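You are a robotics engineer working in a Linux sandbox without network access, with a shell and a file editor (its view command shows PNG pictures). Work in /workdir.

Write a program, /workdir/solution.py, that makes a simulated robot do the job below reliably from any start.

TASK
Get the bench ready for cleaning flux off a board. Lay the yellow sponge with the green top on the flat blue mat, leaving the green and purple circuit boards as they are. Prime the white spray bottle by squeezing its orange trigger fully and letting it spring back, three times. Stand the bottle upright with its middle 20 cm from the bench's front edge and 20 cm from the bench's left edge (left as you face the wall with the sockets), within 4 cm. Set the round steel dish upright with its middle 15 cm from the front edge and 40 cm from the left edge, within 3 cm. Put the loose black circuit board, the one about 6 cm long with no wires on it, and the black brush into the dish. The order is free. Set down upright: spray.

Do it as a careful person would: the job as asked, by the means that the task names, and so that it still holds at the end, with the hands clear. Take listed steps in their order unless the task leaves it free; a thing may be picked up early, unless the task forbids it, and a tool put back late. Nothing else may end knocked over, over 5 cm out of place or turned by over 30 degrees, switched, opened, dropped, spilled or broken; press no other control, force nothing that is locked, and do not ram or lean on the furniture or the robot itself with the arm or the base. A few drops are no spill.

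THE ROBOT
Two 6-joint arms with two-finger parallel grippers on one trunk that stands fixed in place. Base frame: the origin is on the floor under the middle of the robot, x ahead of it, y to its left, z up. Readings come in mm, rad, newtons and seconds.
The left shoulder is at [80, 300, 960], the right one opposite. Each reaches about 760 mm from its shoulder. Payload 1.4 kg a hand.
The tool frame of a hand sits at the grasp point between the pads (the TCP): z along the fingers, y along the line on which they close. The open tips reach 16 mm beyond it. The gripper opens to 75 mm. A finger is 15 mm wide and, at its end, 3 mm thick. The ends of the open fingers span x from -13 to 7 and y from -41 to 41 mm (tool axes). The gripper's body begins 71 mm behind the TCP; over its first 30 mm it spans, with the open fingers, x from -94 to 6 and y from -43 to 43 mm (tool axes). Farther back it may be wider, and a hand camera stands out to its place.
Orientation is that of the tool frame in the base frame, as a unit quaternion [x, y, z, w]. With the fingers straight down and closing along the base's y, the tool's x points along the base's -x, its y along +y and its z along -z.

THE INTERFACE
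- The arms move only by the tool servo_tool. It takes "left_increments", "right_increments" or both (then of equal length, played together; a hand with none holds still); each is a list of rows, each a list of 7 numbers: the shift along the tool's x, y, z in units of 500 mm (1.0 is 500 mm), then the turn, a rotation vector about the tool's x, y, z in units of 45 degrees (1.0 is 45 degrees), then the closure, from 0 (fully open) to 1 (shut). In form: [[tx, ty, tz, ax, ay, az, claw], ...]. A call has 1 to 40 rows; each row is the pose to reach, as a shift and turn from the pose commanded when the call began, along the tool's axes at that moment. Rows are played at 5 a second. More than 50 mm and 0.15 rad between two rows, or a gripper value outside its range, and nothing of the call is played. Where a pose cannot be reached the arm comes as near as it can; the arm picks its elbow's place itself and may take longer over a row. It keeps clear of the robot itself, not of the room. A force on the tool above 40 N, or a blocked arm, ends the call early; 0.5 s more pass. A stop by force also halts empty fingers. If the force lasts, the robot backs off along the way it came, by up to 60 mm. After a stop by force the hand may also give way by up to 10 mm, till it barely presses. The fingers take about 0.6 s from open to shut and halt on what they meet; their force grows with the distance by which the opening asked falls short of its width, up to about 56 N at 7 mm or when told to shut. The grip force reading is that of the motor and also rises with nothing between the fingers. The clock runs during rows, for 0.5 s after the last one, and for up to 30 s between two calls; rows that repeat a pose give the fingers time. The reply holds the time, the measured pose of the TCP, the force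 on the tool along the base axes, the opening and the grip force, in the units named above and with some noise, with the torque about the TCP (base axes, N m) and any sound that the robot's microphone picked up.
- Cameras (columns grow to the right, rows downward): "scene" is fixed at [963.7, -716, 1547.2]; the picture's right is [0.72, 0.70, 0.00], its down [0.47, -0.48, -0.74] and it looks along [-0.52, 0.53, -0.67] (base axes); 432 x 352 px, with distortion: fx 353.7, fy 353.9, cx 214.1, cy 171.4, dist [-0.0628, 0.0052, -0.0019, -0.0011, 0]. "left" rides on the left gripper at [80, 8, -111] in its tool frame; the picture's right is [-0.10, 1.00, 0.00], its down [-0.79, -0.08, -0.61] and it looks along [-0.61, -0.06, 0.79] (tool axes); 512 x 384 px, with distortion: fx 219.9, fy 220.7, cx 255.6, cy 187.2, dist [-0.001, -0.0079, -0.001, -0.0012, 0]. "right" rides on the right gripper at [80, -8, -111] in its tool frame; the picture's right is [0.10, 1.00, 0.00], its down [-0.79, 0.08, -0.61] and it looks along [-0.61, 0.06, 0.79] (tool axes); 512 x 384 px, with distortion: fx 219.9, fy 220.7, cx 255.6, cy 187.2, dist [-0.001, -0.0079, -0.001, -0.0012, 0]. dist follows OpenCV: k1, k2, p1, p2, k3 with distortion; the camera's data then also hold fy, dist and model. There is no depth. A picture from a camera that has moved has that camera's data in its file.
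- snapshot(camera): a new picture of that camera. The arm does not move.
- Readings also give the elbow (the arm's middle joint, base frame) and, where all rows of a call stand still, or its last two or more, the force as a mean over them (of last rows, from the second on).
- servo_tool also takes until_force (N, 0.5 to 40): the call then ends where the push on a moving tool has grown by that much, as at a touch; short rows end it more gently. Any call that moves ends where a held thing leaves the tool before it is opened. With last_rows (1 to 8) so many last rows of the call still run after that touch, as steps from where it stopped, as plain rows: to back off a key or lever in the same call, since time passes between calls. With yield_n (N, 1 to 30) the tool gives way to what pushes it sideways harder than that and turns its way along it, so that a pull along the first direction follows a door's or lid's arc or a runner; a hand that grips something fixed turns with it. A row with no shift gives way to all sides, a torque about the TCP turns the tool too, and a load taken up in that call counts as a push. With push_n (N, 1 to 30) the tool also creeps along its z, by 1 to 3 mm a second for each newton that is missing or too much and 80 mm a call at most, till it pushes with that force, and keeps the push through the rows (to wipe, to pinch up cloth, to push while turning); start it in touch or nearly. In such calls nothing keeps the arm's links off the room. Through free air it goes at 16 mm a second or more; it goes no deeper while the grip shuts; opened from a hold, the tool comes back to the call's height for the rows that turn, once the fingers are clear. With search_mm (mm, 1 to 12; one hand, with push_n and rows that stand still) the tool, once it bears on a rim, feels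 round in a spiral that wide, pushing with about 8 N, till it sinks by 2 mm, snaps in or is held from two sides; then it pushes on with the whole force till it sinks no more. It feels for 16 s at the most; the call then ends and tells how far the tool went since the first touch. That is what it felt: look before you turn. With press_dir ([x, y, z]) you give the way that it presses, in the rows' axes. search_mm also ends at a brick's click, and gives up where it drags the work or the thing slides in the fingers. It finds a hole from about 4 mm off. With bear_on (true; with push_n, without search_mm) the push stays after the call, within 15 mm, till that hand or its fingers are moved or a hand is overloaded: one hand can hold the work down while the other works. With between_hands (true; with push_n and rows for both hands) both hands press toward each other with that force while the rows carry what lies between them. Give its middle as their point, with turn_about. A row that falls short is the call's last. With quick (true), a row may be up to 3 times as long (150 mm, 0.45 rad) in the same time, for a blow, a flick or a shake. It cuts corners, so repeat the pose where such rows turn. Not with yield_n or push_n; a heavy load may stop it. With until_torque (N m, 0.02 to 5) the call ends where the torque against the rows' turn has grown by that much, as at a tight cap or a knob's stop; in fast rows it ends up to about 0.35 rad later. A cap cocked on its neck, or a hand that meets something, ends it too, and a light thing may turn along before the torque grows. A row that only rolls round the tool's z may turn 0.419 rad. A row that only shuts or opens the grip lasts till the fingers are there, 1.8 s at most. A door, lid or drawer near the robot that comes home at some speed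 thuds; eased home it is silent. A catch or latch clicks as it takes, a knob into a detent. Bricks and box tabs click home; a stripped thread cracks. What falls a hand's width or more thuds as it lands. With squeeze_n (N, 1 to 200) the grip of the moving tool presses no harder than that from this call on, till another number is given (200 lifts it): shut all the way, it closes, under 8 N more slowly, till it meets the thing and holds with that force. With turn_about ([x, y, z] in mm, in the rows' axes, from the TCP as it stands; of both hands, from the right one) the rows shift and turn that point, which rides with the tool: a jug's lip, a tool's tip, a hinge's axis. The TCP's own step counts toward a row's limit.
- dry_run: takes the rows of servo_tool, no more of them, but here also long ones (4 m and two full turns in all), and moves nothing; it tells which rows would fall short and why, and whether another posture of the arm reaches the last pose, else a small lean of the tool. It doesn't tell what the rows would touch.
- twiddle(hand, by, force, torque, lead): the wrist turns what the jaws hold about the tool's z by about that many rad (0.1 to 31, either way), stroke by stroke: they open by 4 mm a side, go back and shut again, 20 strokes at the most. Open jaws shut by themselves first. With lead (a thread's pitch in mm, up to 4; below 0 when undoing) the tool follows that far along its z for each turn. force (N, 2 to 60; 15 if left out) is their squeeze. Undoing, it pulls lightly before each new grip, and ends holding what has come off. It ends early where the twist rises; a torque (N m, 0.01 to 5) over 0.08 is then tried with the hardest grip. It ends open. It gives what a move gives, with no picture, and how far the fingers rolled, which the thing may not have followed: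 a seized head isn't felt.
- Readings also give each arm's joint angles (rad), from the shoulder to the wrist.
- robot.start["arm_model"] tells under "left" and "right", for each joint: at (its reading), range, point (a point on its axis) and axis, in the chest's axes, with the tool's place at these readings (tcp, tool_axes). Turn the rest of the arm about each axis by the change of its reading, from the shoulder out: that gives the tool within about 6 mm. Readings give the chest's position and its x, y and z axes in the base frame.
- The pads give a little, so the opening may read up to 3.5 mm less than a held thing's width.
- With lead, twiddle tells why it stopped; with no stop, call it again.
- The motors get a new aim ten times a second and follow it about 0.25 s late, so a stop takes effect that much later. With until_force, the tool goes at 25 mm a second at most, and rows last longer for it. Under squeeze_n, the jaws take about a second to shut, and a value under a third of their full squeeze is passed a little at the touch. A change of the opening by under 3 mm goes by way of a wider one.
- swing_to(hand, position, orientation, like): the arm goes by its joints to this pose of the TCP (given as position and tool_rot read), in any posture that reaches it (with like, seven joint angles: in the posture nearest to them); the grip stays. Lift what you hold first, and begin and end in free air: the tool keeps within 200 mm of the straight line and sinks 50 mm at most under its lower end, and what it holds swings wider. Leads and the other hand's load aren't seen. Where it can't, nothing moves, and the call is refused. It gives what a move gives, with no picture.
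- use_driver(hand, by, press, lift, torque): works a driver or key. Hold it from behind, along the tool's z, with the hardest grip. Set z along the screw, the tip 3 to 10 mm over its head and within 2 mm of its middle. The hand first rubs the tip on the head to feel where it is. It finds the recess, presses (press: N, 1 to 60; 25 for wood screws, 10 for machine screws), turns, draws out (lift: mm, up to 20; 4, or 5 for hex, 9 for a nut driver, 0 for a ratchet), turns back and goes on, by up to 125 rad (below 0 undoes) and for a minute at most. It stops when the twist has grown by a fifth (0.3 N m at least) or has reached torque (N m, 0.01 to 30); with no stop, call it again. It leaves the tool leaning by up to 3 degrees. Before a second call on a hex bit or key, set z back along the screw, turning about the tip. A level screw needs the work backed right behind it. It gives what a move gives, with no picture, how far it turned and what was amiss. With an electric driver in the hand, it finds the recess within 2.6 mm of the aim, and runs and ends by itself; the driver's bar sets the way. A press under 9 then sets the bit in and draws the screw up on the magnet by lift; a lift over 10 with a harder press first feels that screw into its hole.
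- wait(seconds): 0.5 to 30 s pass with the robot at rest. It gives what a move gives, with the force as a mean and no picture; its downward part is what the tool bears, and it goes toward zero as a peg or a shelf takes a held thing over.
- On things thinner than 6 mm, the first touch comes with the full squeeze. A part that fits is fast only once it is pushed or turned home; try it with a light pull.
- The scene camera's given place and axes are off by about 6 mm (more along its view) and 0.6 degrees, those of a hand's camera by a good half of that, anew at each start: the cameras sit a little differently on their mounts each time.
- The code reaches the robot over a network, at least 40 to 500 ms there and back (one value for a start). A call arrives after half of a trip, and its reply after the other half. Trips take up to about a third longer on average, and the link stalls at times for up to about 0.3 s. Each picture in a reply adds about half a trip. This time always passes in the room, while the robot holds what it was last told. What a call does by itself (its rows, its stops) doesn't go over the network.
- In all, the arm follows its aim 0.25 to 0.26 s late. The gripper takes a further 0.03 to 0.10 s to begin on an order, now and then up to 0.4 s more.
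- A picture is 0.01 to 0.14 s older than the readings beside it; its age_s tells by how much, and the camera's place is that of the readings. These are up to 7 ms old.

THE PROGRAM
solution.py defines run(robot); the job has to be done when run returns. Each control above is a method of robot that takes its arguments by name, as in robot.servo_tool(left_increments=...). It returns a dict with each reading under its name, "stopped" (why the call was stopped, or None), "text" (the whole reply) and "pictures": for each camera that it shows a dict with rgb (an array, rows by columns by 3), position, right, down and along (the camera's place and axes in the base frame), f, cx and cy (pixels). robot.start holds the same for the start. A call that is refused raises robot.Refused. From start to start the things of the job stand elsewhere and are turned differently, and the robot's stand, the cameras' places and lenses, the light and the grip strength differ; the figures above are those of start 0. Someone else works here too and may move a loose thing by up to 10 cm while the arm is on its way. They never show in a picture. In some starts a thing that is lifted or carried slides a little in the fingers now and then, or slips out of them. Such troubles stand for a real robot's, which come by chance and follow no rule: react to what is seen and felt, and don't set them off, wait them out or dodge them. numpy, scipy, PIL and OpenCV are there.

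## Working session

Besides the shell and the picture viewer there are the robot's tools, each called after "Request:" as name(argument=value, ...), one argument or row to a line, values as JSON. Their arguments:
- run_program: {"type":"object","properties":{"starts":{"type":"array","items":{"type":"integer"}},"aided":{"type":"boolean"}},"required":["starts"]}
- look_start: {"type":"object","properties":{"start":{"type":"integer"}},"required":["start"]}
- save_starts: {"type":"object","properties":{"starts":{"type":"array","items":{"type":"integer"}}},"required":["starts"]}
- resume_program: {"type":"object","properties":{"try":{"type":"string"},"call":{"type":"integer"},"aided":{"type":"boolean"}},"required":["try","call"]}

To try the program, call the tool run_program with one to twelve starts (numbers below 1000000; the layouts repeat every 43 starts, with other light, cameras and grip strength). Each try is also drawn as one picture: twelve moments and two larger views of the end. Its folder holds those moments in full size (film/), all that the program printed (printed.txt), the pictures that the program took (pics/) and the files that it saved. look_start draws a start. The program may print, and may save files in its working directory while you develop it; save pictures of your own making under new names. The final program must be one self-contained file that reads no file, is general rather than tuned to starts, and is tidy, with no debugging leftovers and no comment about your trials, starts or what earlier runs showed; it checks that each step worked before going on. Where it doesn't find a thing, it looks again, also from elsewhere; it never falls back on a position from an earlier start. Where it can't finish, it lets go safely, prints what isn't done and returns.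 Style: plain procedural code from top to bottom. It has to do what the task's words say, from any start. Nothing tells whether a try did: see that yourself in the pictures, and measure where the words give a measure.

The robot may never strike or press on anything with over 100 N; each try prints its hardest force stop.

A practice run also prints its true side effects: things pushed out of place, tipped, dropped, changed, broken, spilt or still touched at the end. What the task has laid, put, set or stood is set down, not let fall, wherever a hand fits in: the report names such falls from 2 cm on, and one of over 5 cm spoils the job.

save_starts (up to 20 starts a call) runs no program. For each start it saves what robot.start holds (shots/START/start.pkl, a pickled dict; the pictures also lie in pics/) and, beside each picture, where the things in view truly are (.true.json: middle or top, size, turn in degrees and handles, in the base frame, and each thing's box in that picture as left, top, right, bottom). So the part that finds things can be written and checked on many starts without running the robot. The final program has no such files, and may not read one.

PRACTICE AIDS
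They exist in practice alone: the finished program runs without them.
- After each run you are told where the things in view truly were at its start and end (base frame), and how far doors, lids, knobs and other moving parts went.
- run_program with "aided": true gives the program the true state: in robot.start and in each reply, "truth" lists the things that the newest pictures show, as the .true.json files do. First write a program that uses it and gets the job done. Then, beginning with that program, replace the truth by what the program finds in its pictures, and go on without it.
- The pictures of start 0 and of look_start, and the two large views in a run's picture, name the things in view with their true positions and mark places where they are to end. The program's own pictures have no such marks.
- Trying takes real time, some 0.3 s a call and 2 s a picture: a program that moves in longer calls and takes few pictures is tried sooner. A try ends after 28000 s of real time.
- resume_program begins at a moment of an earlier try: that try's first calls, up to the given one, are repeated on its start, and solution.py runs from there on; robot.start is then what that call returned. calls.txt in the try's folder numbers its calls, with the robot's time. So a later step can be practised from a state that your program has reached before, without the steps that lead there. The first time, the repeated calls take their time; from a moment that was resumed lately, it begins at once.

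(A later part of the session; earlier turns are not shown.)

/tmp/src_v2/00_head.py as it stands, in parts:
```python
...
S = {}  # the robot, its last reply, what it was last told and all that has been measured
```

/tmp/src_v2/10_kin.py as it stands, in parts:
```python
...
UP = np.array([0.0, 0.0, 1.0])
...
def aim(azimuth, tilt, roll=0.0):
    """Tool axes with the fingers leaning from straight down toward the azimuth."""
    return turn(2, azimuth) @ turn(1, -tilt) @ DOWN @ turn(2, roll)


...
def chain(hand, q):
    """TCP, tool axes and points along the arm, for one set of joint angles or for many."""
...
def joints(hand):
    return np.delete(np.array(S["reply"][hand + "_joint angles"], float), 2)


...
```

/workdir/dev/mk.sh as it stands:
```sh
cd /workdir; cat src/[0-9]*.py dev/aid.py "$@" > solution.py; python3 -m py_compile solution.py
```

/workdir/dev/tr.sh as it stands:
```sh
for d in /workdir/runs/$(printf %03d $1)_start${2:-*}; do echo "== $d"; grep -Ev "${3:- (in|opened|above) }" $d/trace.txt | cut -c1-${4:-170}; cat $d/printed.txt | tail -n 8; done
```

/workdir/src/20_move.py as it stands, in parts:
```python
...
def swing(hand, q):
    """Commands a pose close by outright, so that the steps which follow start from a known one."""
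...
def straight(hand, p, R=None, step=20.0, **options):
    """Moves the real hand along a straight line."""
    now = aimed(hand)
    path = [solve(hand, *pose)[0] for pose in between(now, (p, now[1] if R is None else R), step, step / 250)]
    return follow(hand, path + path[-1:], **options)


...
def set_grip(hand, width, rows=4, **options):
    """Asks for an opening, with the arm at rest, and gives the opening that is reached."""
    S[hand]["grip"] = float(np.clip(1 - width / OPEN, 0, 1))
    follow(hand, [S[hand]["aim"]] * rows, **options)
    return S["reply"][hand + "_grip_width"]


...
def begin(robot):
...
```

View /workdir/start0/pics/000_scene.png

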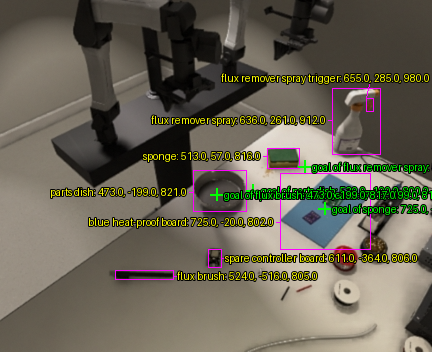

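Request:
run_program(
  starts=[5,7,14,18,22,25],
  aided=true,
)

```text
start 5: the program ran to its end; ended at 510 s after 225 calls; force stops 0; side effects: none; picture: runs/014_start5/film.png
truly, at the start (base frame, mm): sponge middle [544.0, 121.0, 816.0]; blue heat-proof board middle [725.0, 80.0, 802.0], turned -90.0 degrees; flux remover spray middle [623.0, 321.0, 912.0], turned -111.0 degrees; flux remover spray trigger middle [634.0, 349.0, 980.0], turned to -0.0 degrees (shut 0.0, open 20.0); bench left corner top [550.0, 170.0, 800.0], turned -90.0 degrees; parts dish middle [432.0, -316.0, 821.0], turned 91.0 degrees; spare controller board middle [584.0, -117.0, 806.0], turned 81.0 degrees; flux brush middle [576.0, -426.0, 805.0], turned 73.0 degrees
truly, at the end (base frame, mm): sponge middle [709.0, 192.0, 820.0]; blue heat-proof board middle [725.0, 80.0, 802.0], turned -90.0 degrees; flux remover spray middle [574.0, 219.0, 912.0], turned -89.0 degrees; flux remover spray trigger middle [574.0, 250.0, 980.0], turned to -0.0 degrees (shut 0.0, open 20.0); bench left corner top [550.0, 170.0, 800.0], turned -90.0 degrees; parts dish middle [526.0, 5.0, 821.0], turned 95.0 degrees; spare controller board middle [510.0, 36.0, 820.0], turned 39.0 degrees; flux brush middle [525.0, 8.0, 837.0], turned 40.0 degrees
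truly, parts that move: flux remover spray trigger turns from 0 (shut) to 20 (open) degrees: -0 at the start, -0 to 20 on the way, -0 at the end; station heat dial turns from -80 (shut) to 80 (open) degrees: -80 at the start, -80 to -80 on the way, -80 at the end; station power key slides from 0 (shut) to 2 (open) mm: -0 at the start, -0 to -0 on the way, -0 at the end
All done.

start 7: the program ran to its end; ended at 724 s after 281 calls; force stops 0; side effects: none; picture: runs/014_start7/film.png
truly, at the start (base frame, mm): sponge middle [445.0, 123.0, 816.0]; blue heat-proof board middle [675.0, 80.0, 802.0], turned -90.0 degrees; flux remover spray middle [442.0, 285.0, 912.0], turned 100.0 degrees; flux remover spray trigger middle [447.0, 254.0, 980.0], turned to -0.0 degrees (shut 0.0, open 20.0); bench left corner top [500.0, 170.0, 800.0], turned -90.0 degrees; parts dish middle [413.0, -163.0, 821.0], turned -1.0 degrees; spare controller board middle [566.0, -312.0, 806.0], turned 72.0 degrees; flux brush middle [475.0, -411.0, 805.0], turned 85.0 degrees
truly, at the end (base frame, mm): sponge middle [707.0, -34.0, 820.0]; blue heat-proof board middle [676.0, 80.0, 802.0], turned -90.0 degrees; flux remover spray middle [433.0, 296.0, 912.0], turned 98.0 degrees; flux remover spray trigger middle [437.0, 266.0, 980.0], turned to -0.0 degrees (shut 0.0, open 20.0); bench left corner top [500.0, 170.0, 800.0], turned -90.0 degrees; parts dish middle [487.0, 9.0, 821.0], turned 5.0 degrees; spare controller board middle [470.0, 38.0, 820.0], turned 39.0 degrees; flux brush middle [486.0, 11.0, 838.0], turned 40.0 degrees
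truly, parts that move: flux remover spray trigger turns from 0 (shut) to 20 (open) degrees: -0 at the start, -0 to -0 on the way, -0 at the end; station heat dial turns from -80 (shut) to 80 (open) degrees: -80 at the start, -80 to -80 on the way, -80 at the end
Not done: standing the bottle at its place; priming the bottle.

start 14: the program ran to its end; ended at 765 s after 291 calls; force stops 0; side effects: none; picture: runs/014_start14/film.png
truly, at the start (base frame, mm): sponge middle [361.0, 132.0, 816.0]; blue heat-proof board middle [675.0, 80.0, 802.0], turned -90.0 degrees; flux remover spray middle [437.0, 303.0, 912.0], turned -91.0 degrees; flux remover spray trigger middle [437.0, 334.0, 980.0], turned to -0.0 degrees (shut 0.0, open 20.0); bench left corner top [500.0, 170.0, 800.0], turned -90.0 degrees; parts dish middle [412.0, -134.0, 821.0], turned -129.0 degrees; spare controller board middle [579.0, -154.0, 806.0], turned 119.0 degrees; flux brush middle [512.0, -404.0, 805.0], turned 88.0 degrees; black shrink sleeve middle [745.0, -220.0, 802.0], turned 10.0 degrees; red shrink sleeve middle [770.0, -180.0, 802.0], turned -25.0 degrees; purple pasted board middle [665.0, 15.0, 806.0], turned -98.0 degrees
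truly, at the end (base frame, mm): sponge middle [651.0, 190.0, 820.0]; blue heat-proof board middle [675.0, 80.0, 802.0], turned -90.0 degrees; flux remover spray middle [531.0, 195.0, 912.0], turned 111.0 degrees; flux remover spray trigger middle [542.0, 167.0, 980.0], turned to -0.0 degrees (shut 0.0, open 20.0); bench left corner top [500.0, 170.0, 800.0], turned -90.0 degrees; parts dish middle [474.0, 13.0, 821.0], turned -134.0 degrees; spare controller board middle [449.0, 35.0, 820.0], turned 49.0 degrees; flux brush middle [474.0, 14.0, 838.0], turned 50.0 degrees
truly, parts that move: flux remover spray trigger turns from 0 (shut) to 20 (open) degrees: -0 at the start, -0 to 20 on the way, -0 at the end; station heat dial turns from -80 (shut) to 80 (open) degrees: -80 at the start, -80 to -80 on the way, -80 at the end; hot plate power key slides from 0 (shut) to 2 (open) mm: -0 at the start, -0 to -0 on the way, -0 at the end
Not done: laying the sponge on the mat.

start 18: the program ran to its end; ended at 512 s after 225 calls; force stops 0; side effects: none; picture: runs/014_start18/film.png
truly, at the start (base frame, mm): sponge middle [529.0, -13.0, 816.0]; blue heat-proof board middle [721.0, -18.0, 802.0], turned 92.0 degrees; flux remover spray middle [507.0, 229.0, 912.0], turned -94.0 degrees; flux remover spray trigger middle [509.0, 260.0, 980.0], turned to -0.0 degrees (shut 0.0, open 20.0); bench left corner top [550.0, 120.0, 800.0], turned -90.0 degrees; parts dish middle [504.0, -197.0, 821.0], turned -133.0 degrees; spare controller board middle [643.0, -220.0, 806.0], turned -74.0 degrees; flux brush middle [543.0, -428.0, 805.0], turned -179.0 degrees
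truly, at the end (base frame, mm): sponge middle [662.0, 77.0, 820.0]; blue heat-proof board middle [721.0, -18.0, 802.0], turned 92.0 degrees; flux remover spray middle [573.0, 155.0, 912.0], turned -87.0 degrees; flux remover spray trigger middle [571.0, 186.0, 980.0], turned to -0.0 degrees (shut 0.0, open 20.0); parts dish middle [526.0, -48.0, 821.0], turned -132.0 degrees; spare controller board middle [550.0, -69.0, 820.0], turned -130.0 degrees; flux brush middle [525.0, -48.0, 836.0], turned -131.0 degrees
truly, parts that move: flux remover spray trigger turns from 0 (shut) to 20 (open) degrees: -0 at the start, -0 to 20 on the way, -0 at the end; station heat dial turns from -80 (shut) to 80 (open) degrees: -80 at the start, -80 to -80 on the way, -80 at the end; station power key slides from 0 (shut) to 2 (open) mm: -0 at the start, -0 to -0 on the way, -0 at the end
All done.

start 22: the program ran to its end; ended at 665 s after 302 calls; force stops 0; side effects: none; picture: runs/014_start22/film.png
truly, at the start (base frame, mm): sponge middle [557.0, -10.0, 816.0]; blue heat-proof board middle [731.0, 72.0, 802.0], turned 90.0 degrees; flux remover spray middle [588.0, 227.0, 912.0], turned 75.0 degrees; flux remover spray trigger middle [580.0, 197.0, 980.0], turned to -0.0 degrees (shut 0.0, open 20.0); bench left corner top [550.0, 120.0, 800.0], turned -90.0 degrees; parts dish middle [518.0, -238.0, 821.0], turned 47.0 degrees; spare controller board middle [711.0, -132.0, 806.0], turned -47.0 degrees; flux brush middle [452.0, -423.0, 805.0], turned 153.0 degrees
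truly, at the end (base frame, mm): sponge middle [671.0, 95.0, 820.0]; blue heat-proof board middle [731.0, 72.0, 802.0], turned 90.0 degrees; flux remover spray middle [576.0, 146.0, 912.0], turned 64.0 degrees; flux remover spray trigger middle [563.0, 119.0, 980.0], turned to -0.0 degrees (shut 0.0, open 20.0); bench left corner top [550.0, 120.0, 800.0], turned -90.0 degrees; parts dish middle [526.0, -38.0, 821.0], turned 48.0 degrees; spare controller board middle [522.0, 3.0, 820.0], turned 9.0 degrees; flux brush middle [526.0, -36.0, 838.0], turned 169.0 degrees
truly, parts that move: flux remover spray trigger turns from 0 (shut) to 20 (open) degrees: -0 at the start, -0 to 20 on the way, -0 at the end; station heat dial turns from -80 (shut) to 80 (open) degrees: -80 at the start, -80 to -80 on the way, -80 at the end; station power key slides from 0 (shut) to 2 (open) mm: -0 at the start, -0 to -0 on the way, -0 at the end
All done.

start 25: the program ran to its end; ended at 1101 s after 372 calls; force stops 0; side effects: spray tipped; spray on the floor; spray was dropped, not set down; picture: runs/014_start25/film.png
truly, at the start (base frame, mm): sponge middle [454.0, 152.0, 816.0]; blue heat-proof board middle [675.0, 80.0, 802.0], turned -90.0 degrees; flux remover spray middle [446.0, 258.0, 912.0], turned 174.0 degrees; flux remover spray trigger middle [476.0, 255.0, 980.0], turned to -0.0 degrees (shut 0.0, open 20.0); bench left corner top [500.0, 170.0, 800.0], turned -90.0 degrees; parts dish middle [457.0, -128.0, 821.0], turned -78.0 degrees; spare controller board middle [606.0, -256.0, 806.0], turned 78.0 degrees; flux brush middle [569.0, -416.0, 805.0], turned 81.0 degrees
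truly, at the end (base frame, mm): sponge middle [655.0, 189.0, 820.0]; blue heat-proof board middle [675.0, 80.0, 802.0], turned -90.0 degrees; flux remover spray middle [-139.0, 334.0, 22.0], turned 65.0 degrees; flux remover spray trigger middle [-90.0, 278.0, 16.0], turned to -0.0 degrees (shut 0.0, open 20.0); bench left corner top [500.0, 170.0, 800.0], turned -90.0 degrees; parts dish middle [486.0, 10.0, 821.0], turned -72.0 degrees; spare controller board middle [460.0, 25.0, 820.0], turned 58.0 degrees; flux brush middle [485.0, 10.0, 838.0], turned -130.0 degrees
truly, parts that move: flux remover spray trigger turns from 0 (shut) to 20 (open) degrees: -0 at the start, -0 to -0 on the way, -0 at the end; station heat dial turns from -80 (shut) to 80 (open) degrees: -80 at the start, -80 to -80 on the way, -80 at the end; station power key slides from 0 (shut) to 2 (open) mm: -0 at the start, -0 to -0 on the way, -0 at the end; hot plate power key slides from 0 (shut) to 2 (open) mm: -0 at the start, -0 to -0 on the way, -0 at the end
Not done: laying the sponge on the mat; standing the bottle at its place; priming the bottle.
```

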